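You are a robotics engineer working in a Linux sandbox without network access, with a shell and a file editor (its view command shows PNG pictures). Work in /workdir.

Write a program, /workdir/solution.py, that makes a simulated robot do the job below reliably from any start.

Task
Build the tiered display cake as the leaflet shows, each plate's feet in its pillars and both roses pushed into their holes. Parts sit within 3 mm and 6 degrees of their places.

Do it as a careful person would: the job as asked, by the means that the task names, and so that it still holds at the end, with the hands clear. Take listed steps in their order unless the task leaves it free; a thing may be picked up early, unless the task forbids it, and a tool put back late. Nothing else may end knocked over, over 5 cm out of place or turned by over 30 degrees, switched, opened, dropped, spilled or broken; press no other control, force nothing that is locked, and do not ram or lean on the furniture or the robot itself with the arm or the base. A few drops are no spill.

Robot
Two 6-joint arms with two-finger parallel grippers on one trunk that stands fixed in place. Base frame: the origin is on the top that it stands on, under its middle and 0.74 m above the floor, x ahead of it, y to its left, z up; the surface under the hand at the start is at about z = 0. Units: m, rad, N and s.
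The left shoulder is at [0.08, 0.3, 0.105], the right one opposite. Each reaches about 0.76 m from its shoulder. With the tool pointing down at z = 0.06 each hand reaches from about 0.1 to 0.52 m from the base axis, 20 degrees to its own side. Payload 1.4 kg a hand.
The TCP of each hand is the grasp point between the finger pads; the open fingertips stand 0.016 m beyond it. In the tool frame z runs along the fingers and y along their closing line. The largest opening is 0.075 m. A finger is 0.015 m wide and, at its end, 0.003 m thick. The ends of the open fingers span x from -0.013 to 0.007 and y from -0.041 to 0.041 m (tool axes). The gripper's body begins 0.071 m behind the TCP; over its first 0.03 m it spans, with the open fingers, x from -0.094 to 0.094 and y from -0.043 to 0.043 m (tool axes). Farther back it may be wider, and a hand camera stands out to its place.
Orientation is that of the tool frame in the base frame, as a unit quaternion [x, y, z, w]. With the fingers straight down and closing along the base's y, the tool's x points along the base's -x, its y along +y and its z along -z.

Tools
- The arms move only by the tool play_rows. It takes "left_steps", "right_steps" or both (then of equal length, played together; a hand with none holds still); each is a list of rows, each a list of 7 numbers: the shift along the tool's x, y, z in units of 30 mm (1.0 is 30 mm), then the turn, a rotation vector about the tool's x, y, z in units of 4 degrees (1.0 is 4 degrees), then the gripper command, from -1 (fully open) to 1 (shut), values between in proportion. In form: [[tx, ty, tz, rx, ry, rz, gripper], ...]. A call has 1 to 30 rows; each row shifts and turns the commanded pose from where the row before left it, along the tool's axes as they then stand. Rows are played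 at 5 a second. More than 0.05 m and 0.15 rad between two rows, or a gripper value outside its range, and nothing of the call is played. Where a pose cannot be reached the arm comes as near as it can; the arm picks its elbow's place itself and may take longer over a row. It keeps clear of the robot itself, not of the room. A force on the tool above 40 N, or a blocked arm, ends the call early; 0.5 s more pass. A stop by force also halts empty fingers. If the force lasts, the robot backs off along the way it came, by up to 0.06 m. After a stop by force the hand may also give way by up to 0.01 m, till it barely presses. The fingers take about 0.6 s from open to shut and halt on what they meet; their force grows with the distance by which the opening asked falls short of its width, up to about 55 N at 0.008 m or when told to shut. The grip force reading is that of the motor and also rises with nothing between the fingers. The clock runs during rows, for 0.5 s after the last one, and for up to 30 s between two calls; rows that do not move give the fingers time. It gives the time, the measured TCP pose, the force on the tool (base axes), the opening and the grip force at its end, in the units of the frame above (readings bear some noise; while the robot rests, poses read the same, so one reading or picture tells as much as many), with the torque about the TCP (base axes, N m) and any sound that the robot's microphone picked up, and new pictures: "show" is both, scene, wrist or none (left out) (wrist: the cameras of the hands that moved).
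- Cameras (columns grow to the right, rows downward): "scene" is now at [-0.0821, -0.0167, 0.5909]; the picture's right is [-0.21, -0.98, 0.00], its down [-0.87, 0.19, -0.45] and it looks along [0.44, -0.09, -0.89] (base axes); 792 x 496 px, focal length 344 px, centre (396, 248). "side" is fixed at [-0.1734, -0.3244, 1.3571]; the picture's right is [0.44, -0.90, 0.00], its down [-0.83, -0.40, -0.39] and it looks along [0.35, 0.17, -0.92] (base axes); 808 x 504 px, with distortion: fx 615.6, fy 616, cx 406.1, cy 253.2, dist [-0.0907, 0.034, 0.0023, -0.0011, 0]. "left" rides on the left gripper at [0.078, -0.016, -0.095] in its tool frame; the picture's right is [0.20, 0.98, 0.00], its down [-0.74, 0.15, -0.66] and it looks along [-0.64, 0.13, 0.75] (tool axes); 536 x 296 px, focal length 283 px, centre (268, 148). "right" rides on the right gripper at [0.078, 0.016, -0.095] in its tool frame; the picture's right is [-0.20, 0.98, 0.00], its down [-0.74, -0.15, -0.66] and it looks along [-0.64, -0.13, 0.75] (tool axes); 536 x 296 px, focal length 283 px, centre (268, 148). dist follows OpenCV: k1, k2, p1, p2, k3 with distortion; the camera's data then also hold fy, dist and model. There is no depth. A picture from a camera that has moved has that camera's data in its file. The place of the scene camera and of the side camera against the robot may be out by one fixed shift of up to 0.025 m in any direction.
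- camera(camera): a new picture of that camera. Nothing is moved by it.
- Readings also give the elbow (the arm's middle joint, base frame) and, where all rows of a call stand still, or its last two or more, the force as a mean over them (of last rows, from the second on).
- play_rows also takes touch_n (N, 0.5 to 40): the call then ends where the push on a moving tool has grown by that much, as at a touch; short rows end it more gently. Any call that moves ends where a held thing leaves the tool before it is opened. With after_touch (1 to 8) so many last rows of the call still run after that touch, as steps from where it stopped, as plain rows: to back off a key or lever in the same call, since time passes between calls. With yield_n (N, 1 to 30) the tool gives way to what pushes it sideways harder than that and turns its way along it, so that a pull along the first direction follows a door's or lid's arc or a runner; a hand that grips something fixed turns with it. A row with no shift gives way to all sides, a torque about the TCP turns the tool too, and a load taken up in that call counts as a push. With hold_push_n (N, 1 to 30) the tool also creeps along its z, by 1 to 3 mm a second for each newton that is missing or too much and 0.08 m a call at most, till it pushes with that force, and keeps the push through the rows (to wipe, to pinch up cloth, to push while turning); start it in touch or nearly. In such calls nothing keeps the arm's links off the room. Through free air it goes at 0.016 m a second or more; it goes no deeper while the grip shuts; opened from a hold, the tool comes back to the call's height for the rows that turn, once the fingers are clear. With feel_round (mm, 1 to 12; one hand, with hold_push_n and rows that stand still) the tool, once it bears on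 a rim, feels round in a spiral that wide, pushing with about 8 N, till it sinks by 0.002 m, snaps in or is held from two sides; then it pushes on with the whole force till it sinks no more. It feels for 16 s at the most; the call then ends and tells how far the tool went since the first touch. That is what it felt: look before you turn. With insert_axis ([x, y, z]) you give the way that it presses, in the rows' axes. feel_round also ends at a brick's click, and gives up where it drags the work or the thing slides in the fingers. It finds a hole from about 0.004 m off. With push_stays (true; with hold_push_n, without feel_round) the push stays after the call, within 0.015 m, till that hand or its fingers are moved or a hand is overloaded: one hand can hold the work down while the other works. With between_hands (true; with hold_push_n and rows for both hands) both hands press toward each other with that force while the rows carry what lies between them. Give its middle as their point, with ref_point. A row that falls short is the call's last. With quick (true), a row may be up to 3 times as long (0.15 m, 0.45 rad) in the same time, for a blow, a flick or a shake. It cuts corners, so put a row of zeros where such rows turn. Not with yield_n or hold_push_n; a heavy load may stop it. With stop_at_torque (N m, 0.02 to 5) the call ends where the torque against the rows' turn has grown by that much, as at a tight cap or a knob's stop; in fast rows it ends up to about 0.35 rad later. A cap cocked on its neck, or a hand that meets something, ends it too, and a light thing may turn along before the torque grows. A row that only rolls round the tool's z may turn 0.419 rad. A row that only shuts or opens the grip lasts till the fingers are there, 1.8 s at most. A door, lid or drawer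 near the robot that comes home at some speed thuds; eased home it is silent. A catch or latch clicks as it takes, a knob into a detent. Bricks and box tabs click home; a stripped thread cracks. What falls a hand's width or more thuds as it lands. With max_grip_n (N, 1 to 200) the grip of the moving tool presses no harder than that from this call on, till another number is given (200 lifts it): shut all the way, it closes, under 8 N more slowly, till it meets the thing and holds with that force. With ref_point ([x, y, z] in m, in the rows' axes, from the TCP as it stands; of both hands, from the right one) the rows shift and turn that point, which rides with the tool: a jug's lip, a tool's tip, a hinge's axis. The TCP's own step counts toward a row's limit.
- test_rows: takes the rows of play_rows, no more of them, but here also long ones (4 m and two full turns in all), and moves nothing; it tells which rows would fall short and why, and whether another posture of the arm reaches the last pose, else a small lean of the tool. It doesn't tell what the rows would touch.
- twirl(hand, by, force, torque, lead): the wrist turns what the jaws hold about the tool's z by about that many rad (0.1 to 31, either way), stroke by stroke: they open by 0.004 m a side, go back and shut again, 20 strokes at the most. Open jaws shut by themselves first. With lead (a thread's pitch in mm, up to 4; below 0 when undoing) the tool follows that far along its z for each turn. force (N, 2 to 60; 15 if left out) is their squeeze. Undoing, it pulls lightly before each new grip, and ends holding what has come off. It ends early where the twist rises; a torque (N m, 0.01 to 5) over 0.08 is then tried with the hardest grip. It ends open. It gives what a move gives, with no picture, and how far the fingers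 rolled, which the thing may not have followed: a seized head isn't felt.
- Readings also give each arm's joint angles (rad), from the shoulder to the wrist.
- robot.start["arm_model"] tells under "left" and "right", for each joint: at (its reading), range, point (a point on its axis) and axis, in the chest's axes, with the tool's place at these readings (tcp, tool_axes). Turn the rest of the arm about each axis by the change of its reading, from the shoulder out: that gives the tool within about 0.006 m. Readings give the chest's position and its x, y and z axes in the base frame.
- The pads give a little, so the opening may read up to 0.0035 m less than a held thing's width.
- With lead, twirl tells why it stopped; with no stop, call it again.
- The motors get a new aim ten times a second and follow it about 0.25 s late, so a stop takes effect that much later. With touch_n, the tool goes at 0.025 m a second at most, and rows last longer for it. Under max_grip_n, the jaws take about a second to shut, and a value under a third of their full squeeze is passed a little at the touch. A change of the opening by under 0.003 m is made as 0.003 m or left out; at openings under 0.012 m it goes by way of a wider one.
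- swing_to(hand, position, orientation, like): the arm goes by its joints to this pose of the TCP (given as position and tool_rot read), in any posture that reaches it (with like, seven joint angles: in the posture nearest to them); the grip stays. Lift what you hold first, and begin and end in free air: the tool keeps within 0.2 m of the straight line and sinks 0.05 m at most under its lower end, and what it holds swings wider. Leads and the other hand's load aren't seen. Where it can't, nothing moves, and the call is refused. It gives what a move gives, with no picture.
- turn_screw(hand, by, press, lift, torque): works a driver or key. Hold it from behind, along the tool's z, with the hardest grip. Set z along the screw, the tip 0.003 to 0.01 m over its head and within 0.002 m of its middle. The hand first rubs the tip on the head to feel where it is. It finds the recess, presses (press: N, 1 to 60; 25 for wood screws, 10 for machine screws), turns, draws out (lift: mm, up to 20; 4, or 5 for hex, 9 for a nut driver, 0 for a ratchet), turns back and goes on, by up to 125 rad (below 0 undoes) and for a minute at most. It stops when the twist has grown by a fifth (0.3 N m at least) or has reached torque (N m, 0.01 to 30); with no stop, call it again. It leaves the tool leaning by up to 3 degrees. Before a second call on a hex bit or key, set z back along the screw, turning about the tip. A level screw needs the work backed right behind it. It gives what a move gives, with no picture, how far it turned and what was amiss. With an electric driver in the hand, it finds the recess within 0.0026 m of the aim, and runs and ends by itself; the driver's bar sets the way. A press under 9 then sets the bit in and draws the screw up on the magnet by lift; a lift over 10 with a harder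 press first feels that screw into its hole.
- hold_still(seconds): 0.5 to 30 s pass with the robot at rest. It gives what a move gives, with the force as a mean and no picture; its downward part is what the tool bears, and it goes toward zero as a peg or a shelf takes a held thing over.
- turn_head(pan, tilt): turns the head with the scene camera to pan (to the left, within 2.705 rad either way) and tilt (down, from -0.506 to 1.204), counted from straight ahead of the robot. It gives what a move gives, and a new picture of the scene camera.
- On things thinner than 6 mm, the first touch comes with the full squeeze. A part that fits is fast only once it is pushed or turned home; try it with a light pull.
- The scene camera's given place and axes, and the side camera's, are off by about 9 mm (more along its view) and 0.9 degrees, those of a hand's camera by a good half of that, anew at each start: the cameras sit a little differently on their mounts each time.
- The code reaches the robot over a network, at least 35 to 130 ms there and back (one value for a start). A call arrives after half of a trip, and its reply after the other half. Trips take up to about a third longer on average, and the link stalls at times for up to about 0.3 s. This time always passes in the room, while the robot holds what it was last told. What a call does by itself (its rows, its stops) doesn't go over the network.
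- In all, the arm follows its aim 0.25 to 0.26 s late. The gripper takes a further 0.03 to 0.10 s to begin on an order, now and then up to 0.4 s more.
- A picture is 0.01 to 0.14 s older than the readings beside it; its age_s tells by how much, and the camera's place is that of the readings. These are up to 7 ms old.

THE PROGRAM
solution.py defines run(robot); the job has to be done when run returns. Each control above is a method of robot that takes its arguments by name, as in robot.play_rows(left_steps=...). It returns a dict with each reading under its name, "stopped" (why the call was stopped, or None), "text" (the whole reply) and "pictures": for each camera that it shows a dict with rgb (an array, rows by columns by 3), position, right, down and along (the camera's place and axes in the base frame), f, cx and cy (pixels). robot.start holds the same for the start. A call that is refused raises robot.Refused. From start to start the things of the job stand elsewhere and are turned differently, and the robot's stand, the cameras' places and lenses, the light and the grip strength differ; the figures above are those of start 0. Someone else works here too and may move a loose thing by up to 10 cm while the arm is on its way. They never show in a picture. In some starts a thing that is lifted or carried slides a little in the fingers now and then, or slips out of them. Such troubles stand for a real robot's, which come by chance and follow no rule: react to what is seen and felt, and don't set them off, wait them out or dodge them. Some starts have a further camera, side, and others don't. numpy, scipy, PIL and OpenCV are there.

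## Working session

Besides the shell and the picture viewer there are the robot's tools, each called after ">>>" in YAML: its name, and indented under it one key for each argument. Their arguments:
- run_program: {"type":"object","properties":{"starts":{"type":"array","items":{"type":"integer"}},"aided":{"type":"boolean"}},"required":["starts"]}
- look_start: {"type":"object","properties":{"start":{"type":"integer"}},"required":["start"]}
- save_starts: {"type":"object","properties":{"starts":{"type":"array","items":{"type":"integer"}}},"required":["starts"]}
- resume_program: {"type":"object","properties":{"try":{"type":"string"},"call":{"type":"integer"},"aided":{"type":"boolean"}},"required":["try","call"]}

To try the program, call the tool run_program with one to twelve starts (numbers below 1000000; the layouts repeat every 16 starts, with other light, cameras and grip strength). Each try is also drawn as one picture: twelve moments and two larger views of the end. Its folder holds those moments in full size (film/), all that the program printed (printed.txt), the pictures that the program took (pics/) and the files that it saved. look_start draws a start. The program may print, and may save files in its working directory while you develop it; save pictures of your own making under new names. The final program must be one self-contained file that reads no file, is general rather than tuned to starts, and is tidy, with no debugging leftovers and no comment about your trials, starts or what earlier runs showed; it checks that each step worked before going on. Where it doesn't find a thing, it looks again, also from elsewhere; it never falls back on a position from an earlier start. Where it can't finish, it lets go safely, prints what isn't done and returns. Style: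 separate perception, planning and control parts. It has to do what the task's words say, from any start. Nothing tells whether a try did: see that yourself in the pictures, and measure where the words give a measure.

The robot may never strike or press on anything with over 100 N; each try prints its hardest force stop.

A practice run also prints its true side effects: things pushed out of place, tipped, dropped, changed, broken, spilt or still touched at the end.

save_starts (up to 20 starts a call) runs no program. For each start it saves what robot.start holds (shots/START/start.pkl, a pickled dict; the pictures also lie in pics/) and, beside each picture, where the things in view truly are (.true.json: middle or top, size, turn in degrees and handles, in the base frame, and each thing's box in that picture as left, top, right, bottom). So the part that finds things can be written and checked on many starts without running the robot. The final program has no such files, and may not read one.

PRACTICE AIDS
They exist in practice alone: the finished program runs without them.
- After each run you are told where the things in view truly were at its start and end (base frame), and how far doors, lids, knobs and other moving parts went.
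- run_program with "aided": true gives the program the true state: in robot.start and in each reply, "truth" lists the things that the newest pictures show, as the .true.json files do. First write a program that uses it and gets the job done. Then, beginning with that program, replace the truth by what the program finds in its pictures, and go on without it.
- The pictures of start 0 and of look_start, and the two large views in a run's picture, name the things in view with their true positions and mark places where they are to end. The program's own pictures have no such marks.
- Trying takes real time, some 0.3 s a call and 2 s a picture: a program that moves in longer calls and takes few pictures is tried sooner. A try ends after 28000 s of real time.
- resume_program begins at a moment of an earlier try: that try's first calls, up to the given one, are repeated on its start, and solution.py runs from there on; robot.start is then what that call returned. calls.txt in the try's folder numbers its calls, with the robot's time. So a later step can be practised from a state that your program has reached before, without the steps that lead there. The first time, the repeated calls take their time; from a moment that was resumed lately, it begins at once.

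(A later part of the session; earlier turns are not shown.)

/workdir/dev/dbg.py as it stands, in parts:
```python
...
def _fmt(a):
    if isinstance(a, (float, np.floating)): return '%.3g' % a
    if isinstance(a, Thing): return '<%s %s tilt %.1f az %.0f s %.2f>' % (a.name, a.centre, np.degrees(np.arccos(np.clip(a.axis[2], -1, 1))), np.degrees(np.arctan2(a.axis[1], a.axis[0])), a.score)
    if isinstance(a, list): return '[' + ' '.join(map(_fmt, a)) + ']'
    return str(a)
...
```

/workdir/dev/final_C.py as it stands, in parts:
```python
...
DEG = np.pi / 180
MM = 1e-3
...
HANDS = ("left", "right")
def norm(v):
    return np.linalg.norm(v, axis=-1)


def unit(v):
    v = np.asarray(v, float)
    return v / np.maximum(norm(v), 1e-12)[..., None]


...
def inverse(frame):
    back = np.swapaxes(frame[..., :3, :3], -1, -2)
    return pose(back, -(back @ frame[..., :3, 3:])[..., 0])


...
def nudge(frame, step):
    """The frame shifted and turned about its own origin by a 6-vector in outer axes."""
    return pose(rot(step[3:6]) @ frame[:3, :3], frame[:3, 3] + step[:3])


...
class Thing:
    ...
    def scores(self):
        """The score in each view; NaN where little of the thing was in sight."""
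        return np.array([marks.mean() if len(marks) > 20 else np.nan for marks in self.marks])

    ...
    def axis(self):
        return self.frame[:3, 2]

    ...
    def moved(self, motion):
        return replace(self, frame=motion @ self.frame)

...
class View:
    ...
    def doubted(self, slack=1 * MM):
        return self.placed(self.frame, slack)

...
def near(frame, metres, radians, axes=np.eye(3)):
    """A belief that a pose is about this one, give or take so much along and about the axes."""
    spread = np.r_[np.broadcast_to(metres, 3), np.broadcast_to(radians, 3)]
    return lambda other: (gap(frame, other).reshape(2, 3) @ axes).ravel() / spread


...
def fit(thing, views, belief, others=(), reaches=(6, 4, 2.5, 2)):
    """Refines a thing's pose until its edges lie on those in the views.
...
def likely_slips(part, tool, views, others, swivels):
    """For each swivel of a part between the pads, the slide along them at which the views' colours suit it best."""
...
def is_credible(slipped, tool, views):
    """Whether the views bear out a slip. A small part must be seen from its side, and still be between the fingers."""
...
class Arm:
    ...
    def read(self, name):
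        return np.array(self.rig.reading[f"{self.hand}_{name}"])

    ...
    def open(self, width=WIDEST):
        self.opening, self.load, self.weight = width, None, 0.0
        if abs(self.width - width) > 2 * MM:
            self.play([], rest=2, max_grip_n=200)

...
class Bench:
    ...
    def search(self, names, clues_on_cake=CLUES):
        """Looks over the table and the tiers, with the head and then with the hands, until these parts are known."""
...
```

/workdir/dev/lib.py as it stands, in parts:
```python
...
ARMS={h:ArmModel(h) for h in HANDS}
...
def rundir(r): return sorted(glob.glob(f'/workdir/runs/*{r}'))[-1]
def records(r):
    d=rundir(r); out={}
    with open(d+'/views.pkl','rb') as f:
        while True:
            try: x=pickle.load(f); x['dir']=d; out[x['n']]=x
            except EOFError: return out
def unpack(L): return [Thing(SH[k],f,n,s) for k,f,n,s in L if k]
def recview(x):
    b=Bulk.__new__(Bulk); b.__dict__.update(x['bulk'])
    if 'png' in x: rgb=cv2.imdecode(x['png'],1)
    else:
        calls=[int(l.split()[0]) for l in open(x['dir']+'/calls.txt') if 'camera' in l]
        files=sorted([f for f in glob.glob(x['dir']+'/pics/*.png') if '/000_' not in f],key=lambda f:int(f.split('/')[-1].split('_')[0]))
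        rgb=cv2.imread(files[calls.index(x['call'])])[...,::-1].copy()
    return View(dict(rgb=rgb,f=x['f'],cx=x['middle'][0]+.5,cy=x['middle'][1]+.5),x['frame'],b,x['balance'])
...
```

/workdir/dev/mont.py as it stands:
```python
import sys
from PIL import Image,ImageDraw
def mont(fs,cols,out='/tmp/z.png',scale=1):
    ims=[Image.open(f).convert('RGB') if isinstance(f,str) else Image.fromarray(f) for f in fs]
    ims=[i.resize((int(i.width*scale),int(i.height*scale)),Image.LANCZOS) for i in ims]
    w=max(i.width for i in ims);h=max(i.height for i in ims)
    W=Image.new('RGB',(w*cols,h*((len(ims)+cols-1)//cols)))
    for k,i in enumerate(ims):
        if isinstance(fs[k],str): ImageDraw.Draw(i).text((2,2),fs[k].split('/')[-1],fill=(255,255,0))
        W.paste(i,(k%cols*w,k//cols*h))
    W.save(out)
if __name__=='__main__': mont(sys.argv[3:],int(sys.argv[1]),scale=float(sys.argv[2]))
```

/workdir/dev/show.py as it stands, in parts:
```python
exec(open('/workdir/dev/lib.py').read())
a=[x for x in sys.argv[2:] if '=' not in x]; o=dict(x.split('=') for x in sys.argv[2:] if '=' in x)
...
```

>>> run_program:
  starts: [92,94,89,96,97,98,99,100,101]
  aided: true

```text
start 92: the program ran to its end; ended at 1329 s after 683 calls; force stops 0; side effects: none; picture: runs/052_start92/film.png
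truly, at the start (base frame, m): middle cake tier middle [0.29, -0.4, 0.063], turned -90.0 degrees; top cake tier middle [0.455, -0.405, 0.06], turned -90.0 degrees; tall pillar middle [0.177, 0.099, 0.032], turned 41.0 degrees; short pillar middle [0.413, 0.035, 0.009], turned 2.0 degrees; tall pillar middle [0.433, 0.097, 0.032], turned 116.0 degrees; short pillar middle [0.399, 0.332, 0.009], turned 68.0 degrees; tall pillar middle [0.108, 0.193, 0.032], turned 130.0 degrees; short pillar middle [0.177, 0.289, 0.009], turned -144.0 degrees; tall pillar middle [0.425, 0.224, 0.032], turned -166.0 degrees; short pillar middle [0.248, 0.34, 0.009], turned -46.0 degrees; pink sugar rose middle [0.207, 0.074, 0.019], turned -172.0 degrees; red sugar rose middle [0.412, 0.169, 0.019], turned -172.0 degrees; bottom cake tier middle [0.31, -0.15, 0.032], turned -90.0 degrees; leaflet middle [0.594, 0.126, 0.133], turned -90.0 degrees
truly, at the end (base frame, m): middle cake tier middle [0.31, -0.148, 0.135], turned -90.0 degrees; top cake tier middle [0.31, -0.148, 0.22], turned -90.0 degrees; tall pillar middle [0.347, -0.113, 0.083], turned 51.0 degrees; short pillar middle [0.288, -0.126, 0.176], turned 60.0 degrees; tall pillar middle [0.273, -0.186, 0.083], turned 154.0 degrees; short pillar middle [0.332, -0.17, 0.176], turned -33.0 degrees; tall pillar middle [0.347, -0.186, 0.083], turned 59.0 degrees; short pillar middle [0.288, -0.17, 0.176], turned 22.0 degrees; tall pillar middle [0.273, -0.113, 0.083], turned 115.0 degrees; short pillar middle [0.332, -0.126, 0.176], turned -29.0 degrees; pink sugar rose middle [0.31, -0.15, 0.07], turned 21.0 degrees; red sugar rose middle [0.31, -0.148, 0.25], turned -142.0 degrees; bottom cake tier middle [0.31, -0.15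, 0.032], turned -90.0 degrees; leaflet middle [0.594, 0.126, 0.133], turned -90.0 degrees
pink rose: the right arm's move ended early: out of reach
tall pillar: it does not go into its seat

start 94: the program ran to its end; ended at 1510 s after 739 calls; force stops 0; side effects: none; picture: runs/052_start94/film.png
truly, at the start (base frame, m): middle cake tier middle [0.29, -0.45, 0.063], turned -90.0 degrees; top cake tier middle [0.455, -0.455, 0.06], turned -90.0 degrees; tall pillar middle [0.406, 0.132, 0.032], turned 111.0 degrees; short pillar middle [0.392, 0.0, 0.009], turned 6.0 degrees; tall pillar middle [0.358, 0.305, 0.032], turned -71.0 degrees; short pillar middle [0.214, 0.304, 0.009], turned -42.0 degrees; tall pillar middle [0.422, 0.212, 0.032], turned 127.0 degrees; short pillar middle [0.084, -0.061, 0.009], turned -113.0 degrees; tall pillar middle [0.44, 0.05, 0.032], turned -46.0 degrees; short pillar middle [0.486, -0.156, 0.009], turned -104.0 degrees; pink sugar rose middle [0.197, 0.212, 0.019], turned -26.0 degrees; red sugar rose middle [0.482, -0.23, 0.019], turned 84.0 degrees; bottom cake tier middle [0.31, -0.2, 0.032], turned -90.0 degrees; leaflet middle [0.581, 0.108, 0.133], turned -86.0 degrees
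truly, at the end (base frame, m): middle cake tier middle [0.311, -0.2, 0.135], turned -90.0 degrees; top cake tier middle [0.311, -0.2, 0.22], turned -90.0 degrees; tall pillar middle [0.273, -0.163, 0.083], turned -10.0 degrees; short pillar middle [0.29, -0.178, 0.176], turned 48.0 degrees; tall pillar middle [0.347, -0.237, 0.083], turned -146.0 degrees; short pillar middle [0.333, -0.178, 0.176], turned -120.0 degrees; tall pillar middle [0.347, -0.163, 0.083], turned 20.0 degrees; short pillar middle [0.333, -0.222, 0.176], turned -99.0 degrees; tall pillar middle [0.274, -0.237, 0.083], turned 33.0 degrees; short pillar middle [0.289, -0.222, 0.176], turned 128.0 degrees; pink sugar rose middle [0.31, -0.2, 0.07], turned -101.0 degrees; red sugar rose middle [0.31, -0.2, 0.25], turned 31.0 degrees; bottom cake tier middle [0.31, -0.2, 0.032], turned -90.0 degrees; leaflet middle [0.581, 0.108, 0.133], turned -86.0 degrees
pink rose: it is no longer where it was

start 89: the program ran to its end; ended at 1804 s after 947 calls; force stops 0; side effects: none; picture: runs/052_start89/film.png
truly, at the start (base frame, m): middle cake tier middle [0.29, -0.4, 0.063], turned -90.0 degrees; top cake tier middle [0.455, -0.405, 0.06], turned -90.0 degrees; tall pillar middle [0.175, 0.045, 0.032], turned 180.0 degrees; short pillar middle [0.146, 0.144, 0.009], turned -144.0 degrees; tall pillar middle [0.142, 0.318, 0.032], turned -71.0 degrees; short pillar middle [0.423, 0.197, 0.009], turned 47.0 degrees; tall pillar middle [0.13, 0.214, 0.032], turned -20.0 degrees; short pillar middle [0.415, 0.023, 0.009], turned -79.0 degrees; tall pillar middle [0.501, -0.098, 0.032], turned -47.0 degrees; short pillar middle [0.297, 0.312, 0.009], turned 115.0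 degrees; pink sugar rose middle [0.41, 0.119, 0.019], turned -94.0 degrees; red sugar rose middle [0.518, -0.304, 0.019], turned 54.0 degrees; bottom cake tier middle [0.31, -0.15, 0.032], turned -90.0 degrees; leaflet middle [0.587, 0.151, 0.133], turned -96.0 degrees
truly, at the end (base frame, m): middle cake tier middle [0.309, -0.149, 0.135], turned -90.0 degrees; top cake tier middle [0.31, -0.148, 0.22], turned -90.0 degrees; tall pillar middle [0.346, -0.113, 0.083], turned 71.0 degrees; short pillar middle [0.331, -0.171, 0.176], turned 34.0 degrees; tall pillar middle [0.347, -0.186, 0.083], turned -13.0 degrees; short pillar middle [0.331, -0.127, 0.176], turned -10.0 degrees; tall pillar middle [0.273, -0.113, 0.083], turned 73.0 degrees; short pillar middle [0.287, -0.171, 0.176], turned 160.0 degrees; tall pillar middle [0.273, -0.186, 0.083], turned -18.0 degrees; short pillar middle [0.287, -0.127, 0.176], turned -19.0 degrees; pink sugar rose middle [0.31, -0.15, 0.07], turned -74.0 degrees; red sugar rose middle [0.309, -0.148, 0.25], turned -156.0 degrees; bottom cake tier middle [0.31, -0.15, 0.032], turned -90.0 degrees; leaflet middle [0.587, 0.151, 0.133], turned -96.0 degrees
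tall pillar: it does not go into its seat
tall pillar: it does not go into its seat
tall pillar: it does not go into its seat
tall pillar: it does not go into its seat
tall pillar: it does not go into its seat
tall pillar: it does not go into its seat
short pillar: it does not go into its seat
red rose: it is no longer where it was

start 96: the program ran to its end; ended at 1239 s after 633 calls; force stops 0; side effects: none; picture: runs/052_start96/film.png
truly, at the start (base frame, m): middle cake tier middle [0.29, -0.4, 0.063], turned -90.0 degrees; top cake tier middle [0.455, -0.405, 0.06], turned -90.0 degrees; tall pillar middle [0.188, 0.064, 0.032], turned -111.0 degrees; short pillar middle [0.136, -0.097, 0.009], turned 26.0 degrees; tall pillar middle [0.113, 0.194, 0.032], turned 49.0 degrees; short pillar middle [0.217, 0.174, 0.009], turned 101.0 degrees; tall pillar middle [0.445, 0.234, 0.032], turned -107.0 degrees; short pillar middle [0.495, -0.13, 0.009], turned -177.0 degrees; tall pillar middle [0.214, 0.11, 0.032], turned 165.0 degrees; short pillar middle [0.412, 0.027, 0.009], turned 133.0 degrees; pink sugar rose middle [0.467, -0.037, 0.019], turned 66.0 degrees; red sugar rose middle [0.439, 0.167, 0.019], turned 26.0 degrees; bottom cake tier middle [0.31, -0.15, 0.032], turned -90.0 degrees; leaflet middle [0.606, 0.101, 0.133], turned -89.0 degrees
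truly, at the end (base frame, m): middle cake tier middle [0.312, -0.15, 0.135], turned -90.0 degrees; top cake tier middle [0.31, -0.15, 0.22], turned -90.0 degrees; tall pillar middle [0.274, -0.187, 0.083], turned -28.0 degrees; short pillar middle [0.333, -0.172, 0.176], turned 150.0 degrees; tall pillar middle [0.347, -0.187, 0.083], turned -25.0 degrees; short pillar middle [0.29, -0.128, 0.176], turned -21.0 degrees; tall pillar middle [0.347, -0.113, 0.083], turned 172.0 degrees; short pillar middle [0.289, -0.172, 0.176], turned 88.0 degrees; tall pillar middle [0.274, -0.113, 0.083], turned 146.0 degrees; short pillar middle [0.333, -0.128, 0.176], turned -10.0 degrees; pink sugar rose middle [0.31, -0.151, 0.07], turned 175.0 degrees; red sugar rose middle [0.31, -0.15, 0.25], turned 23.0 degrees; bottom cake tier middle [0.31, -0.15, 0.032], turned -90.0 degrees

start 97: the program ran to its end; ended at 1346 s after 669 calls; force stops 0; side effects: none; picture: runs/052_start97/film.png
truly, at the start (base frame, m): middle cake tier middle [0.29, -0.4, 0.063], turned -90.0 degrees; top cake tier middle [0.455, -0.405, 0.06], turned -90.0 degrees; tall pillar middle [0.156, -0.013, 0.032], turned -5.0 degrees; short pillar middle [0.309, 0.344, 0.009], turned 115.0 degrees; tall pillar middle [0.095, 0.071, 0.032], turned -99.0 degrees; short pillar middle [0.424, 0.037, 0.009], turned -128.0 degrees; tall pillar middle [0.198, 0.373, 0.032], turned -22.0 degrees; short pillar middle [0.489, -0.197, 0.009], turned -112.0 degrees; tall pillar middle [0.311, -0.006, 0.032], turned -81.0 degrees; short pillar middle [0.426, 0.209, 0.009], turned -115.0 degrees; pink sugar rose middle [0.175, 0.071, 0.019], turned -126.0 degrees; red sugar rose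 middle [0.427, 0.104, 0.019], turned -140.0 degrees; bottom cake tier middle [0.31, -0.15, 0.032], turned -90.0 degrees; leaflet middle [0.607, 0.116, 0.133], turned -89.0 degrees
truly, at the end (base frame, m): middle cake tier middle [0.31, -0.15, 0.135], turned -91.0 degrees; top cake tier middle [0.311, -0.149, 0.22], turned -90.0 degrees; tall pillar middle [0.273, -0.187, 0.083], turned -54.0 degrees; short pillar middle [0.332, -0.172, 0.176], turned -30.0 degrees; tall pillar middle [0.347, -0.187, 0.083], turned -173.0 degrees; short pillar middle [0.289, -0.128, 0.176], turned -152.0 degrees; tall pillar middle [0.347, -0.114, 0.083], turned 158.0 degrees; short pillar middle [0.333, -0.128, 0.176], turned 179.0 degrees; tall pillar middle [0.274, -0.114, 0.083], turned 152.0 degrees; short pillar middle [0.288, -0.171, 0.176], turned 90.0 degrees; pink sugar rose middle [0.309, -0.15, 0.07], turned -76.0 degrees; red sugar rose middle [0.311, -0.15, 0.25], turned 178.0 degrees; bottom cake tier middle [0.31, -0.15, 0.032], turned -90.0 degrees
short pillar: it is no longer where it was

start 98: the program ran to its end; ended at 1370 s after 684 calls; force stops 0; side effects: none; picture: runs/052_start98/film.png
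truly, at the start (base frame, m): middle cake tier middle [0.29, -0.4, 0.063], turned -90.0 degrees; top cake tier middle [0.455, -0.405, 0.06], turned -90.0 degrees; tall pillar middle [0.427, 0.274, 0.032], turned 166.0 degrees; short pillar middle [0.373, 0.348, 0.009], turned 136.0 degrees; tall pillar middle [0.205, 0.271, 0.032], turned -3.0 degrees; short pillar middle [0.216, 0.025, 0.009], turned 177.0 degrees; tall pillar middle [0.16, 0.255, 0.032], turned -165.0 degrees; short pillar middle [0.415, 0.007, 0.009], turned 106.0 degrees; tall pillar middle [0.134, 0.32, 0.032], turned 35.0 degrees; short pillar middle [0.162, 0.054, 0.009], turned -145.0 degrees; pink sugar rose middle [0.491, -0.228, 0.019], turned 61.0 degrees; red sugar rose middle [0.136, -0.089, 0.019], turned 153.0 degrees; bottom cake tier middle [0.31, -0.15, 0.032], turned -90.0 degrees; leaflet middle [0.604, 0.053, 0.133], turned -90.0 degrees
truly, at the end (base frame, m): middle cake tier middle [0.31, -0.151, 0.135], turned -91.0 degrees; top cake tier middle [0.311, -0.15, 0.22], turned -90.0 degrees; tall pillar middle [0.346, -0.187, 0.083], turned 34.0 degrees; short pillar middle [0.332, -0.173, 0.176], turned -30.0 degrees; tall pillar middle [0.347, -0.114, 0.083], turned -3.0 degrees; short pillar middle [0.289, -0.129, 0.176], turned 100.0 degrees; tall pillar middle [0.273, -0.187, 0.083], turned -164.0 degrees; short pillar middle [0.333, -0.129, 0.176], turned -12.0 degrees; tall pillar middle [0.273, -0.113, 0.083], turned 24.0 degrees; short pillar middle [0.288, -0.172, 0.176], turned 150.0 degrees; pink sugar rose middle [0.31, -0.15, 0.07], turned -159.0 degrees; red sugar rose middle [0.31, -0.15, 0.25], turned -176.0 degrees; bottom cake tier middle [0.31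, -0.15, 0.032], turned -90.0 degrees
tall pillar: the left hand cannot get to it

start 99: the program ran to its end; ended at 1447 s after 707 calls; force stops 0; side effects: none; picture: runs/052_start99/film.png
truly, at the start (base frame, m): middle cake tier middle [0.29, -0.45, 0.063], turned -90.0 degrees; top cake tier middle [0.455, -0.455, 0.06], turned -90.0 degrees; tall pillar middle [0.125, -0.009, 0.032], turned -15.0 degrees; short pillar middle [0.358, 0.223, 0.009], turned -100.0 degrees; tall pillar middle [0.15, 0.091, 0.032], turned -163.0 degrees; short pillar middle [0.431, 0.229, 0.009], turned 91.0 degrees; tall pillar middle [0.237, 0.028, 0.032], turned 28.0 degrees; short pillar middle [0.395, 0.09, 0.009], turned 31.0 degrees; tall pillar middle [0.423, 0.16, 0.032], turned -102.0 degrees; short pillar middle [0.499, -0.285, 0.009], turned 81.0 degrees; pink sugar rose middle [0.435, 0.098, 0.019], turned -135.0 degrees; red sugar rose middle [0.201, 0.152, 0.019], turned 151.0 degrees; bottom cake tier middle [0.31, -0.2, 0.032], turned -90.0 degrees; leaflet middle [0.592, 0.063, 0.133], turned -86.0 degrees
truly, at the end (base frame, m): middle cake tier middle [0.31, -0.201, 0.135], turned -89.0 degrees; top cake tier middle [0.31, -0.2, 0.22], turned -89.0 degrees; tall pillar middle [0.347, -0.236, 0.083], turned 25.0 degrees; short pillar middle [0.288, -0.223, 0.176], turned 11.0 degrees; tall pillar middle [0.347, -0.163, 0.083], turned -144.0 degrees; short pillar middle [0.332, -0.178, 0.176], turned -16.0 degrees; tall pillar middle [0.273, -0.164, 0.083], turned 89.0 degrees; short pillar middle [0.288, -0.179, 0.176], turned -43.0 degrees; tall pillar middle [0.274, -0.237, 0.083], turned -81.0 degrees; short pillar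 middle [0.332, -0.222, 0.176], turned -66.0 degrees; pink sugar rose middle [0.31, -0.2, 0.07], turned -66.0 degrees; red sugar rose middle [0.309, -0.2, 0.25], turned 161.0 degrees; bottom cake tier middle [0.31, -0.2, 0.032], turned -90.0 degrees

start 100: the program ran to its end; ended at 1310 s after 648 calls; force stops 0; side effects: none; picture: runs/052_start100/film.png
truly, at the start (base frame, m): middle cake tier middle [0.29, -0.4, 0.063], turned -90.0 degrees; top cake tier middle [0.455, -0.405, 0.06], turned -90.0 degrees; tall pillar middle [0.119, -0.025, 0.032], turned -166.0 degrees; short pillar middle [0.239, 0.084, 0.009], turned -148.0 degrees; tall pillar middle [0.466, 0.129, 0.032], turned -18.0 degrees; short pillar middle [0.424, 0.188, 0.009], turned -33.0 degrees; tall pillar middle [0.425, 0.303, 0.032], turned -7.0 degrees; short pillar middle [0.12, 0.118, 0.009], turned -15.0 degrees; tall pillar middle [0.466, -0.053, 0.032], turned -178.0 degrees; short pillar middle [0.333, 0.292, 0.009], turned -150.0 degrees; pink sugar rose middle [0.248, -0.008, 0.013], turned 30.0 degrees; red sugar rose middle [0.193, 0.253, 0.019], turned -144.0 degrees; bottom cake tier middle [0.31, -0.15, 0.032], turned -90.0 degrees; leaflet middle [0.6, 0.072, 0.133], turned -90.0 degrees
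truly, at the end (base frame, m): middle cake tier middle [0.31, -0.15, 0.135], turned -89.0 degrees; top cake tier middle [0.311, -0.149, 0.22], turned -89.0 degrees; tall pillar middle [0.347, -0.186, 0.083], turned -155.0 degrees; short pillar middle [0.288, -0.128, 0.176], turned 100.0 degrees; tall pillar middle [0.273, -0.114, 0.083], turned -10.0 degrees; short pillar middle [0.332, -0.127, 0.176], turned -33.0 degrees; tall pillar middle [0.347, -0.113, 0.083], turned -148.0 degrees; short pillar middle [0.333, -0.171, 0.176], turned -30.0 degrees; tall pillar middle [0.273, -0.187, 0.083], turned -62.0 degrees; short pillar middle [0.289, -0.172, 0.176], turned 21.0 degrees; pink sugar rose middle [0.31, -0.15, 0.07], turned -95.0 degrees; red sugar rose middle [0.31, -0.15, 0.25], turned 136.0 degrees; bottom cake tier middle [0.31, -0.15, 0.032], turned -90.0 degrees

start 101: the program ran to its end; ended at 1425 s after 781 calls; force stops 0; side effects: none; picture: runs/052_start101/film.png
truly, at the start (base frame, m): middle cake tier middle [0.29, -0.5, 0.063], turned -90.0 degrees; top cake tier middle [0.455, -0.505, 0.06], turned -90.0 degrees; tall pillar middle [0.197, 0.114, 0.032], turned -85.0 degrees; short pillar middle [0.139, -0.032, 0.009], turned -143.0 degrees; tall pillar middle [0.127, 0.128, 0.032], turned -76.0 degrees; short pillar middle [0.422, -0.072, 0.009], turned 96.0 degrees; tall pillar middle [0.194, -0.085, 0.032], turned 91.0 degrees; short pillar middle [0.413, 0.014, 0.009], turned -5.0 degrees; tall pillar middle [0.451, 0.115, 0.032], turned 84.0 degrees; short pillar middle [0.244, -0.021, 0.009], turned 9.0 degrees; pink sugar rose middle [0.203, 0.239, 0.019], turned -154.0 degrees; red sugar rose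 middle [0.472, -0.411, 0.019], turned 115.0 degrees; bottom cake tier middle [0.31, -0.25, 0.032], turned -90.0 degrees; leaflet middle [0.589, 0.042, 0.133], turned -92.0 degrees
truly, at the end (base frame, m): middle cake tier middle [0.311, -0.251, 0.135], turned -90.0 degrees; top cake tier middle [0.312, -0.25, 0.22], turned -90.0 degrees; tall pillar middle [0.273, -0.287, 0.083], turned -64.0 degrees; short pillar middle [0.333, -0.273, 0.176], turned 117.0 degrees; tall pillar middle [0.347, -0.287, 0.083], turned -159.0 degrees; short pillar middle [0.333, -0.229, 0.176], turned 170.0 degrees; tall pillar middle [0.347, -0.213, 0.083], turned 172.0 degrees; short pillar middle [0.289, -0.272, 0.176], turned 51.0 degrees; tall pillar middle [0.273, -0.214, 0.083], turned 84.0 degrees; short pillar middle [0.289, -0.229, 0.176], turned -68.0 degrees; pink sugar rose middle [0.31, -0.25, 0.07], turned -155.0 degrees; red sugar rose middle [0.311, -0.25, 0.252], turned 154.0 degrees; bottom cake tier middle [0.31, -0.25, 0.032], turned -90.0 degrees
tall pillar: it does not go into its seat
tall pillar: it does not go into its seat
middle tier: the left arm's move ended early: out of reach
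middle tier: the left arm's move ended early: out of reach
red rose: it does not sit in its place
red rose: it does not sit in its place
```

```bash
cd /workdir && cp dev/final_C.py solution.py; for r in 89 92 101; do echo == $r; grep -v anchor runs/052_start$r/log.txt | grep -B7 "does not go into" | grep -E "held|aimed|lowered|pressed|SETB" | cut -c1-215; done
```

```text
== 89
c352 aimed 4.72 5.71 
c356 held <tall pillar [ 0.2736 -0.1122  0.0998] tilt 0.7 az 123 s 0.63> [ 0.2661  0.3179  0.2385 -0.3385 -0.2175 -0.0098] TRUE tall pillar [0.276, -0.117, 0.1] tilt 6 yaw -71.0 [0.54 0.72]  #103 #104
c356 aimed 0.866 0.669 
c357 lowered 0.0121 [ -0.1277  -3.7882 -11.8332  -2.0252   0.8395  -0.698 ] 
c358 pressed 2 0.0122 [ -0.8578  -1.4573 -12.1279  -0.5717   0.2627   0.0417] 
c359 pressed 4 0.0113 [ -0.9297  -1.0094 -11.2695  -0.0532   0.3069  -0.1116] 
c360 pressed 6 0.0107 [ -0.9588  -0.7162 -10.6868   0.1228   0.2766  -0.1451] 
c360 SETBACK it does not go into its seat  
c369 held <tall pillar [ 0.2728 -0.1139  0.118 ] tilt 4.0 az 66 s 0.60> [-1.646  -3.178   0.0687 -3.5458  1.8526 -0.1609] TRUE tall pillar [0.276, -0.116, 0.119] tilt 6 yaw -71.0 [0.71 0.51]  #106 #107
c374 held <tall pillar [ 0.2726 -0.1123  0.1011] tilt 0.2 az -25 s 0.65> [-0.3671 -0.0228  0.4328 -0.0071  0.11   -0.0003] TRUE tall pillar [0.276, -0.114, 0.101] tilt 4 yaw -71.0 [0.56 0.74]  #108 #109
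c374 aimed 0.533 0.152 
c375 lowered 0.0123 [ -0.6246  -2.7783 -12.0202  -2.0422   1.0009  -0.6729] 
c376 pressed 2 0.0122 [ -0.8298  -1.7726 -12.0499  -1.512    0.5631  -0.2421] 
c377 pressed 4 0.0115 [ -0.9508  -1.2224 -11.3718  -1.1842   0.5323  -0.2059] 
c378 pressed 6 0.011 [ -1.0591  -0.7792 -10.8932  -0.8136   0.5841  -0.2176] 
c378 SETBACK it does not go into its seat  
c396 aimed 1.53 1.92 
c403 held <tall pillar [ 0.2729 -0.1118  0.1   ] tilt 0.4 az 107 s 0.64> [ 0.3534  0.4117 -0.0353 -0.3442 -0.0367 -0.009 ] TRUE tall pillar [0.274, -0.115, 0.1] tilt 5 yaw -71.0 [0.58 0.71]  #115 #116
c403 aimed 0.38 0.427 
c404 lowered 0.012 [ -1.2846  -2.9669 -11.6988  -2.2118   0.8479  -0.1116] 
c405 pressed 2 0.0122 [ -1.9934  -1.1726 -12.0837  -1.1399   0.2253   0.2968] 
c406 pressed 4 0.0113 [ -2.1039  -0.6481 -11.1906  -0.8356   0.1821   0.5879] 
c407 pressed 6 0.0108 [ -1.9687  -0.2239 -10.6969  -0.6581   0.3039   0.6153] 
c407 SETBACK it does not go into its seat  
c459 aimed 1.58 1.76 
c468 held <tall pillar [ 0.2712 -0.1132  0.1001] tilt 4.3 az 10 s 0.58> [-3.4452 -0.5055 -0.1869 -0.5565  4.1503 -0.1573] TRUE tall pillar [0.275, -0.114, 0.101] tilt 3 yaw 73.0 [0.53 0.64]  #129 #130
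c468 aimed 4.26 4.32 
c469 lowered 0.0113 [  1.0524  -1.169  -11.0946   1.2374  -1.3968  -0.0712] 
c470 pressed 2 0.0111 [  1.1802  -0.9156 -10.9828   0.4946  -0.6585  -0.1036] 
c471 pressed 4 0.0103 [  0.7978  -1.4277 -10.2928   0.223   -0.338   -0.044 ] 
c472 pressed 6 0.00953 [ 0.8901 -1.7306 -9.5042  0.1204 -0.2622  0.0953] 
c472 SETBACK it does not go into its seat  
c485 held <tall pillar [ 0.2733 -0.1147  0.1188] tilt 4.9 az 119 s 0.60> [ 1.8878 -3.77    0.9491 -4.425  -2.4365 -0.0904] TRUE tall pillar [0.276, -0.113, 0.119] tilt 7 yaw 73.0 [0.79 0.4 ]  #132 #133
c492 held <tall pillar [ 0.2722 -0.1129  0.1003] tilt 0.6 az 73 s 0.58> [-0.4772 -0.7557 -0.8532 -0.683   0.1053 -0.0035] TRUE tall pillar [0.275, -0.111, 0.101] tilt 8 yaw 73.0 [0.33 0.79]  #134 #135
c492 aimed 1.22 0.603 
c493 lowered 0.0114 [  1.3931   0.6337 -11.2354   1.3874  -0.3677   0.0886] 
c494 pressed 2 0.0113 [ -0.9797  -0.6833 -11.2982   0.101   -0.522    0.0978] 
c495 pressed 4 0.0106 [ -1.1379  -0.8922 -10.5994  -0.0229  -0.4163   0.1821] 
c496 pressed 6 0.00972 [-1.3548 -0.9982 -9.7064 -0.1646 -0.3642  0.2277] 
c496 SETBACK it does not go into its seat  
c505 held <tall pillar [ 0.2707 -0.1094  0.1176] tilt 4.4 az -61 s 0.64> [-1.598   3.3328 -0.4666  3.748   1.9577  0.0414] TRUE tall pillar [0.275, -0.11, 0.119] tilt 8 yaw 73.0 [0.8  0.46]  #137 #138
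c515 held <tall pillar [ 0.2726 -0.1119  0.1001] tilt 0.9 az -38 s 0.57> [-0.8352  0.6983  0.5388  0.656   0.757   0.002 ] TRUE tall pillar [0.277, -0.113, 0.101] tilt 7 yaw 73.0 [0.4  0.74]  #139 #140
c515 aimed 1.17 0.95 
c516 lowered 0.0115 [ -0.2558   1.8262 -11.3837   1.0452  -0.2047   0.0046] 
c517 pressed 2 0.0115 [ -0.351    0.0338 -11.5057   0.3788   0.2798  -0.1412] 
c518 pressed 4 0.0107 [ -0.6682  -0.2216 -10.728   -0.0134   0.2596  -0.0437] 
c519 pressed 6 0.00988 [-0.9204 -0.467  -9.9281 -0.0868  0.5119  0.0203] 
c519 SETBACK it does not go into its seat  
c774 held <short pillar [ 0.2875 -0.1721  0.2099] tilt 3.2 az 166 s 0.52> [ 1.1011 -1.2022 -0.155  -0.4532 -3.0571  0.0008] TRUE short pillar [0.287, -0.171, 0.21] tilt 1 yaw 161.0 [0.43 0.6 ]  #204 #205
c779 held <short pillar [ 0.2881 -0.1715  0.1924] tilt 0.5 az -179 s 0.53> [ 0.6248 -0.4758  0.0571 -0.237  -0.7982 -0.0059] TRUE short pillar [0.288, -0.17, 0.193] tilt 3 yaw 160.0 [0.58 0.48]  #206 #207
c779 aimed 0.704 0.477 
c780 lowered 0.012 [ -1.2105  -2.1945 -11.7583  -1.4741   1.622   -0.4371] 
c781 pressed 2 0.0122 [ -0.7049  -1.2427 -12.0916  -0.4294   0.5712  -0.1876] 
c782 pressed 4 0.0113 [ -0.4351  -0.835  -11.3125   0.0636   0.2172  -0.1677] 
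c783 pressed 6 0.0106 [ -0.5387  -0.5385 -10.5928   0.1828   0.0348   0.1732] 
c783 SETBACK it does not go into its seat  
== 92
c184 aimed 2.15 0.32 
c188 held <tall pillar [ 0.3464 -0.186   0.0985] tilt 0.3 az 36 s 0.55> [ 0.3498 -0.2184 -0.2576 -0.3033  0.1258  0.0144] TRUE tall pillar [0.345, -0.186, 0.099] tilt 3 yaw 69.0 [0.6  0.52]  #59 #60
c188 aimed 0.405 0.262 
c189 lowered 0.0117 [  0.2983  -1.9313 -11.5993  -1.6918  -0.0022   0.4827] 
c190 pressed 2 0.0119 [  0.1918  -0.6192 -11.8274  -1.0207  -0.104    0.4823] 
c191 pressed 4 0.0112 [  0.179    0.2611 -11.1504  -0.5945   0.0182   0.3035] 
c192 pressed 6 0.0109 [  0.6646   0.4119 -10.8794  -0.5234  -0.0613   0.1865] 
c192 SETBACK it does not go into its seat  
== 101
c147 aimed 3.31 3.56 
c151 held <tall pillar [ 0.3482 -0.2873  0.1007] tilt 0.7 az 175 s 0.56> [ 0.4254 -0.1107  0.3194 -0.2237 -0.631  -0.0061] TRUE tall pillar [0.346, -0.285, 0.102] tilt 3 yaw -167.0 [0.55 0.58]  #49 #50
c151 aimed 0.906 0.672 
c152 lowered 0.0117 [ -2.7303  -4.1683 -11.6013  -1.3338   1.8587  -0.2627] 
c153 pressed 2 0.0118 [ -1.4964  -3.5477 -11.6976  -1.1198   1.0289  -0.3917] 
c154 pressed 4 0.0113 [ -1.5734  -2.8606 -11.2067  -0.7325   0.6989  -0.204 ] 
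c155 pressed 6 0.0109 [ -1.4526  -2.6826 -10.8895  -0.6814   0.5566  -0.2384] 
c155 SETBACK it does not go into its seat  
c172 aimed 2.66 2.73 
c179 held <tall pillar [ 0.3472 -0.2875  0.0999] tilt 0.8 az -35 s 0.67> [-0.2918  0.2239  0.0403  0.4637  0.5233  0.0116] TRUE tall pillar [0.349, -0.288, 0.1] tilt 5 yaw -166.0 [0.55 0.75]  #58 #59
c179 aimed 0.898 0.756 
c180 lowered 0.0123 [ -2.3094  -3.1504 -12.112   -1.7285   1.4547  -0.4425] 
c181 pressed 2 0.0119 [ -0.6379  -1.7541 -11.8587  -1.0274   0.5768  -0.1918] 
c182 pressed 4 0.0118 [ -0.6297  -1.4186 -11.7424  -0.8747   0.5336  -0.2867] 
c183 pressed 6 0.0115 [ -0.609   -0.7362 -11.4312  -0.6699   0.2366  -0.1837] 
c183 SETBACK it does not go into its seat  
```

```bash
cd /workdir && awk '/checkpoint 11 /,0' runs/052_start101/log.txt | grep -v "anchor \|stock" | cut -c1-225
```

```text
c663 checkpoint 11 red rose 
c669 located <red rose [ 0.4733 -0.4115  0.0195] tilt 0.1 az 165 s 0.73> <red rose [ 0.4732 -0.4118  0.0198] tilt 1.8 az 20 s 0.75> TRUE red sugar rose [0.472, -0.411, 0.019] tilt 0 yaw 115.0  #179 #180
c669 pick right 3.95 0.049 [ 0.7466 -0.0055 -0.6652] [-0.766   0.     -0.6428  0.0092  0.      0.0167] 
c673 hover <red rose [ 0.4734 -0.4111  0.0185] tilt 2.9 az 23 s 0.59> 0.474 TRUE red sugar rose [0.472, -0.411, 0.019] tilt 0 yaw 115.0  #181
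c679 closing [-0.1584  0.5429 -0.377  -0.0158  0.0801  0.0592] 
c680 gripped 0.0338 
c681 onward right 2.87 False [ 0.5852  0.493  -0.6438] [ 0.3055 -0.2554  0.2618] 
c689 held <red rose [ 0.3114 -0.2494  0.2847] tilt 1.9 az -109 s 0.55> [ 0.7706  1.6497  0.4683  2.0019 -0.9098  0.0055] TRUE red sugar rose [0.31, -0.249, 0.284] tilt 3 yaw 154.0 [0.61 0.52 0.48]  #182 #183 #184
c693 held <red rose [ 0.3111 -0.2513  0.2705] tilt 0.5 az 15 s 0.55> [-0.2842 -0.4689  0.17   -0.0861  0.2442 -0.0029] TRUE red sugar rose [0.31, -0.251, 0.27] tilt 1 yaw 154.0 [0.52 0.57]  #185 #186
c693 aimed 0.401 0.463 
c695 lowered 0.0115 [ -2.0671  -1.416  -11.1392   0.0758   3.0985  -0.3952] 
c696 pressed 4 0.0105 [ -1.549   -0.3593 -10.4287   0.0327   0.818   -0.377 ] 
c697 pressed 8 0.00793 [-0.9959  0.5413 -7.9285  0.3221  0.2658 -0.2952] 
c698 pressed 12 0.00446 [-0.2641  1.5687 -4.5305  0.5408 -0.2028 -0.1932] 
c699 pressed 16 -0.00262 [-0.4793  2.1152  2.4853  0.6728 -0.8109  0.1207] 
c702 lean [ 0.3502 -0.3067 -0.    ] 0.652 TRUE top cake tier [0.311, -0.25, 0.22] tilt 0 yaw -90.0  #187 #188
c706 check <red rose [ 0.3097 -0.2518  0.2523] tilt 3.2 az 70 s 0.47> [1.7128 2.5907 3.2127] TRUE red sugar rose [0.311, -0.25, 0.252] tilt 2 yaw 155.0 [0.47 0.47]  #189 #190
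c709 check <red rose [ 0.3099 -0.2514  0.2521] tilt 1.2 az 89 s 0.47> [1.036  2.3987 1.1976] TRUE red sugar rose [0.311, -0.25, 0.252] tilt 2 yaw 155.0 [0.48 0.46 0.47]  #191 #192 #193
c711 check <red rose [ 0.3099 -0.2509  0.2522] tilt 0.8 az 155 s 0.48> [0.8331 2.4234 0.7949] TRUE red sugar rose [0.311, -0.25, 0.252] tilt 2 yaw 155.0 [0.51 0.48 0.47 0.45]  #194 #195 #196 #197
c711 SETBACK it does not sit in its place  
c711 pick right 3.99 0.049 [ 0.6342  0.4376 -0.6374] [-0.766   0.     -0.6428  0.0092 -0.      0.0167] 
c715 hover <red rose [ 0.3069 -0.2546  0.2534] tilt 1.9 az 75 s 0.56> 0.558 TRUE red sugar rose [0.311, -0.25, 0.252] tilt 2 yaw 155.0  #198
c721 closing [-0.0131 -0.0616  0.5942  0.0014 -0.0494 -0.2274] 
c722 gripped 0.0333 
c723 lowered 0.0021 [ 0.28   -1.3407 -2.0277 -0.0214  0.6048  0.0481] 
c724 pressed 4 0.00149 [ 0.5234 -0.001  -1.4696  0.1365  0.2696  0.1788] 
c725 pressed 8 -0.000361 [-0.1043  1.0464  0.3402  0.3934  0.074   0.5012] 
c726 pressed 12 -0.00275 [ 0.6546  1.7426  2.6854  0.5855 -0.194   0.6725] 
c733 lean [ 1.7906  0.0541 -0.    ] 0.566 TRUE top cake tier [0.312, -0.249, 0.22] tilt 0 yaw -90.0  #199 #200 #201
c742 lean [-0.5299 -1.4735 -0.    ] 0.592 TRUE top cake tier [0.309, -0.251, 0.22] tilt 0 yaw -91.0  #202 #203
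c748 lean [ 0.1108  0.2914 -0.    ] 0.603 TRUE top cake tier [0.31, -0.249, 0.22] tilt 0 yaw -90.0  #204 #205
c752 check <red rose [ 0.3096 -0.2514  0.252 ] tilt 2.2 az 86 s 0.53> [1.3389 2.3011 2.1951] TRUE red sugar rose [0.309, -0.25, 0.252] tilt 2 yaw 154.0 [0.62 0.47]  #206 #207
c755 check <red rose [ 0.3107 -0.2513  0.2519] tilt 1.4 az -148 s 0.47> [0.3041 2.1039 1.3683] TRUE red sugar rose [0.309, -0.25, 0.252] tilt 2 yaw 154.0 [0.58 0.43 0.41]  #208 #209 #210
c757 check <red rose [ 0.3105 -0.2514  0.2519] tilt 1.3 az -153 s 0.45> [0.4054 2.1039 1.279 ] TRUE red sugar rose [0.309, -0.25, 0.252] tilt 2 yaw 154.0 [0.58 0.42 0.4  0.37]  #211 #212 #213 #214
c757 SETBACK it does not sit in its place  
c757 pick right 3.94 0.049 [ 0.6947  0.3552 -0.6255] [-0.766  -0.     -0.6428  0.0092  0.      0.0167] 
c761 hover <red rose [ 0.3054 -0.2533  0.253 ] tilt 0.5 az 66 s 0.53> 0.543 TRUE red sugar rose [0.309, -0.25, 0.252] tilt 2 yaw 154.0  #215
c763 closing [ 0.1779 -0.3723  0.7186  0.1302 -0.4181 -0.019 ] 
c764 gripped 0.0333 
c765 lowered 0.00231 [-0.5904 -0.0952 -2.2248 -0.0896  0.7476  0.1374] 
c766 pressed 4 0.00169 [-0.5446  0.9998 -1.6737  0.2143  0.277   0.4778] 
c767 pressed 8 0.000351 [-0.5266  1.3073 -0.3532  0.3492  0.15    0.4646] 
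c768 pressed 12 -0.00292 [-0.4135  1.7764  2.844   0.6239 -0.4198  0.3385] 
c774 lean [ 0.7191 -0.0342 -0.    ] 0.555 TRUE top cake tier [0.312, -0.25, 0.22] tilt 0 yaw -90.0  #216 #217 #218
c778 check <red rose [ 0.3103 -0.251   0.2515] tilt 2.6 az 54 s 0.47> [0.7064 1.7413 2.5865] TRUE red sugar rose [0.311, -0.25, 0.252] tilt 2 yaw 154.0 [0.38 0.51]  #219 #220
c781 cpu 158 rss 254 
```

```bash
cd /workdir && cat > /tmp/replay.py <<'EOF'
exec(open('/workdir/dev/lib.py').read())
import re
def helds(run,what='pillar'):
    R=records(run)
    for l in open(rundir(run)+'/log.txt'):
        m=re.match(r'c(\d+) held <(.*?) \[(.*?)\] tilt (\S+) .*?> \[(.*?)\] (.*) \[([^\[]*?)\]  (#.*)',l)
        if not m or what not in m[2]: continue
        X=[R.get(int(n[1:])) for n in m[8].split()]
        if None in X or 'q' not in X[0]: continue
        g=np.array(m[5].split(),float)/([1e3]*3+[57.3]*3); t=unpack(X[0]['things'])[0]
        tool=min((ARMS[h].tool(q) for h,q in zip(HANDS,X[-1]['q'])),key=lambda T:norm(T[:3,3]-t.centre))
        tr=re.search(r'\[(.*?)\] tilt (\S+)',m[6])
        yield int(m[1]),replace(t,frame=nudge(t.frame,-g)),t,tool,X,tr and (np.array(tr[1].split(','),float),float(tr[2]))
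def tilt(t): return np.degrees(np.arccos(t.axis[2]))
if __name__=='__main__':
  run,a,b=sys.argv[1],int(sys.argv[2]),int(sys.argv[3])
  for c,prior,seen,tool,X,tr in helds(run):
    if not a<=c<=b: continue
    V=[recview(x).doubted(.3*MM) for x in X]; others=unpack(X[0]['others'])
    spread=(MM*np.array([2,1.5,2]),DEG*np.array([2,4,2]),tool[:3,:3])
    ref=lambda g: fit(g,V,near(g.frame,*spread),others,(8,5,3,2))
    G=sorted(likely_slips(prior,tool,V,others,np.linspace(-1,1,11)*35*DEG),key=lambda g:-g.score)
    def d(t): 
        L=t.moved(inverse(tool)); return 'sw %.1f out %.1f c %s'%(np.degrees(np.arctan2(L.axis[0],L.axis[2])),np.degrees(np.arcsin(L.axis[1])),(L.centre*1e3).round(1))
    print('c',c,[x['n'] for x in X],'true tilt',tr[1],'prior',d(prior),'| logged',d(seen),'tilt %.1f'%tilt(seen),'endon',np.array([abs(unit(v.eye-seen.centre)@seen.axis) for v in V]).round(2))
    for k,t in enumerate([ref(prior)]+[ref(g) for g in G[:4]]): print('    ',k,d(t),'sup %.0f'%t.support,t.scores.round(2),is_credible(t,tool,V))
EOF
python3 /tmp/replay.py 052_start89 325 410; for f in runs/0[345]*/printed.txt; do n=$(grep -c "pillar: it does not go" $f); [ $n -gt 0 ] && echo $f $n; done
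```

```text
c 348 [99, 100] true tilt 1.0 prior sw 139.9 out -0.0 c [-17.9  -0.   27.6] | logged sw 140.5 out -1.0 c [-15.1  -1.2  29. ] tilt 1.0 endon [0.99 0.11]
     0 sw 140.6 out -0.9 c [-15.1  -1.2  29. ] sup 90 [0.47 0.66] True
     1 sw 140.8 out -0.6 c [-14.9  -1.4  29.2] sup 95 [0.53 0.66] True
     2 sw 143.6 out 1.2 c [-14.1  -2.3  30.3] sup 90 [0.59 0.58] True
     3 sw 139.2 out -1.5 c [-15.4  -1.   28.5] sup 87 [0.49 0.64] True
     4 sw 168.5 out 0.4 c [-5.2 -2.8 38.8] sup 30 [0.3  0.26] False
c 352 [101, 102] true tilt 1.0 prior sw 140.5 out -1.0 c [-15.1  -1.2  29. ] | logged sw 144.9 out 2.4 c [-13.8  -2.8  29.8] tilt 5.7 endon [0.08 1.  ]
     0 sw 144.8 out 2.4 c [-13.8  -2.8  29.8] sup 105 [0.6  0.74] True
     1 sw 144.8 out 2.4 c [-13.8  -2.8  29.8] sup 105 [0.6  0.74] True
     2 sw 179.1 out 1.1 c [-1.3 -3.5 40.3] sup 21 [0.23 0.23] False
     3 sw 146.0 out 2.9 c [-13.4  -3.1  30.3] sup 100 [0.54 0.76] True
     4 sw 140.5 out -0.9 c [-15.4  -1.4  28.3] sup 87 [0.65 0.5 ] True
c 356 [103, 104] true tilt 6.0 prior sw 144.9 out 2.4 c [-13.8  -2.8  29.8] | logged sw 144.5 out 2.2 c [-13.3  -2.6  29.9] tilt 0.7 endon [0.19 1.  ]
     0 sw 142.7 out 0.7 c [-14.1  -2.   29.5] sup 94 [0.59 0.65] True
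     1 sw 143.4 out 1.6 c [-13.8  -2.2  29.6] sup 91 [0.57 0.61] True
     2 sw 143.3 out 2.0 c [-13.8  -2.4  29.5] sup 104 [0.56 0.77] True
     3 sw 174.4 out 4.0 c [-3.2 -4.6 40. ] sup 24 [0.26 0.24] False
     4 sw 173.1 out 2.0 c [-3.3 -3.4 39.6] sup 26 [0.28 0.24] False
c 369 [106, 107] true tilt 6.0 prior sw 144.5 out 2.2 c [-13.3  -2.6  29.9] | logged sw 140.9 out 3.9 c [-14.9  -3.5  28.7] tilt 4.0 endon [1.  0.1]
     0 sw 140.9 out 4.0 c [-14.9  -3.6  28.7] sup 81 [0.71 0.51] True
     1 sw 140.5 out 3.2 c [-15.1  -3.2  28.5] sup 76 [0.72 0.56] True
     2 sw 140.3 out 3.0 c [-15.1  -3.1  28.4] sup 78 [0.71 0.55] True
     3 sw 154.5 out 3.9 c [-10.5  -4.   34.2] sup 30 [0.38 0.19] False
     4 sw -176.8 out 5.4 c [-4.6 -6.2 46.2] sup 9 [0.24 0.13] False
c 374 [108, 109] true tilt 4.0 prior sw 140.9 out 3.9 c [-14.9  -3.5  28.7] | logged sw 140.9 out 4.0 c [-14.7  -3.8  28.3] tilt 0.2 endon [0.17 1.  ]
     0 sw 140.9 out 4.0 c [-14.7  -3.9  28.3] sup 97 [0.56 0.73] True
     1 sw 144.1 out 3.2 c [-13.8  -3.8  29.4] sup 68 [0.39 0.6 ] True
     2 sw 148.8 out 6.4 c [-18.   -6.3  41.4] sup 47 [0.14 0.65] False
     3 sw 140.9 out 4.0 c [-14.7  -3.9  28.3] sup 97 [0.56 0.73] True
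     4 sw 169.0 out 4.3 c [-4.4 -4.8 38. ] sup 20 [0.21 0.27] False
c 390 [111, 112] true tilt 5.0 prior sw 140.9 out 4.0 c [-14.7  -3.8  28.3] | logged sw 141.7 out 1.4 c [-14.6  -2.1  29.1] tilt 2.9 endon [1.   0.11]
     0 sw 141.6 out 1.3 c [-14.6  -2.1  29.1] sup 103 [0.64 0.64] True
     1 sw 141.6 out 1.3 c [-14.6  -2.1  29.1] sup 103 [0.64 0.64] True
     2 sw 146.4 out 3.4 c [-13.2  -3.4  31. ] sup 96 [0.65 0.56] True
     3 sw 140.9 out 1.7 c [-14.9  -2.3  28.9] sup 84 [0.72 0.58] True
     4 sw 146.6 out 3.7 c [-13.   -3.4  31. ] sup 105 [0.77 0.56] True
c 396 [113, 114] true tilt 3.0 prior sw 141.7 out 1.4 c [-14.6  -2.1  29.1] | logged sw 143.5 out 1.9 c [-14.1  -2.5  29.3] tilt 1.9 endon [0.14 1.  ]
     0 sw 143.4 out 1.9 c [-14.1  -2.4  29.3] sup 94 [0.58 0.61] True
     1 sw 143.4 out 1.9 c [-14.1  -2.4  29.3] sup 94 [0.58 0.61] True
     2 sw 146.3 out 3.0 c [-13.1  -3.2  30.2] sup 100 [0.54 0.76] True
     3 sw 180.0 out 3.6 c [-0.5 -4.5 41.1] sup 22 [0.24 0.23] False
     4 sw 141.3 out 0.4 c [-15.1  -1.8  28.7] sup 99 [0.65 0.59] True
c 403 [115, 116] true tilt 5.0 prior sw 143.5 out 1.9 c [-14.1  -2.5  29.3] | logged sw 143.1 out 1.9 c [-13.7  -2.1  29.6] tilt 0.4 endon [0.19 1.  ]
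     0 sw 143.1 out 1.9 c [-13.7  -2.1  29.6] sup 104 [0.58 0.73] True
     1 sw 143.1 out 1.9 c [-13.7  -2.1  29.6] sup 104 [0.58 0.73] True
     2 sw 141.1 out 0.4 c [-14.6  -1.6  29.1] sup 102 [0.65 0.64] True
     3 sw -175.3 out 2.2 c [ 1.1 -3.8 40.6] sup 21 [0.22 0.24] False
     4 sw 147.1 out 3.6 c [-12.2  -3.3  31.1] sup 100 [0.48 0.77] True
runs/030_start15/printed.txt 1
runs/030_start2/printed.txt 2
runs/030_start9/printed.txt 6
runs/036_start16/printed.txt 1
runs/037_start32/printed.txt 1
runs/037_start34/printed.txt 1
runs/037_start37/printed.txt 1
runs/038_start47/printed.txt 1
runs/051_start92/printed.txt 2
runs/052_start101/printed.txt 2
runs/052_start89/printed.txt 7
runs/052_start92/printed.txt 1
```

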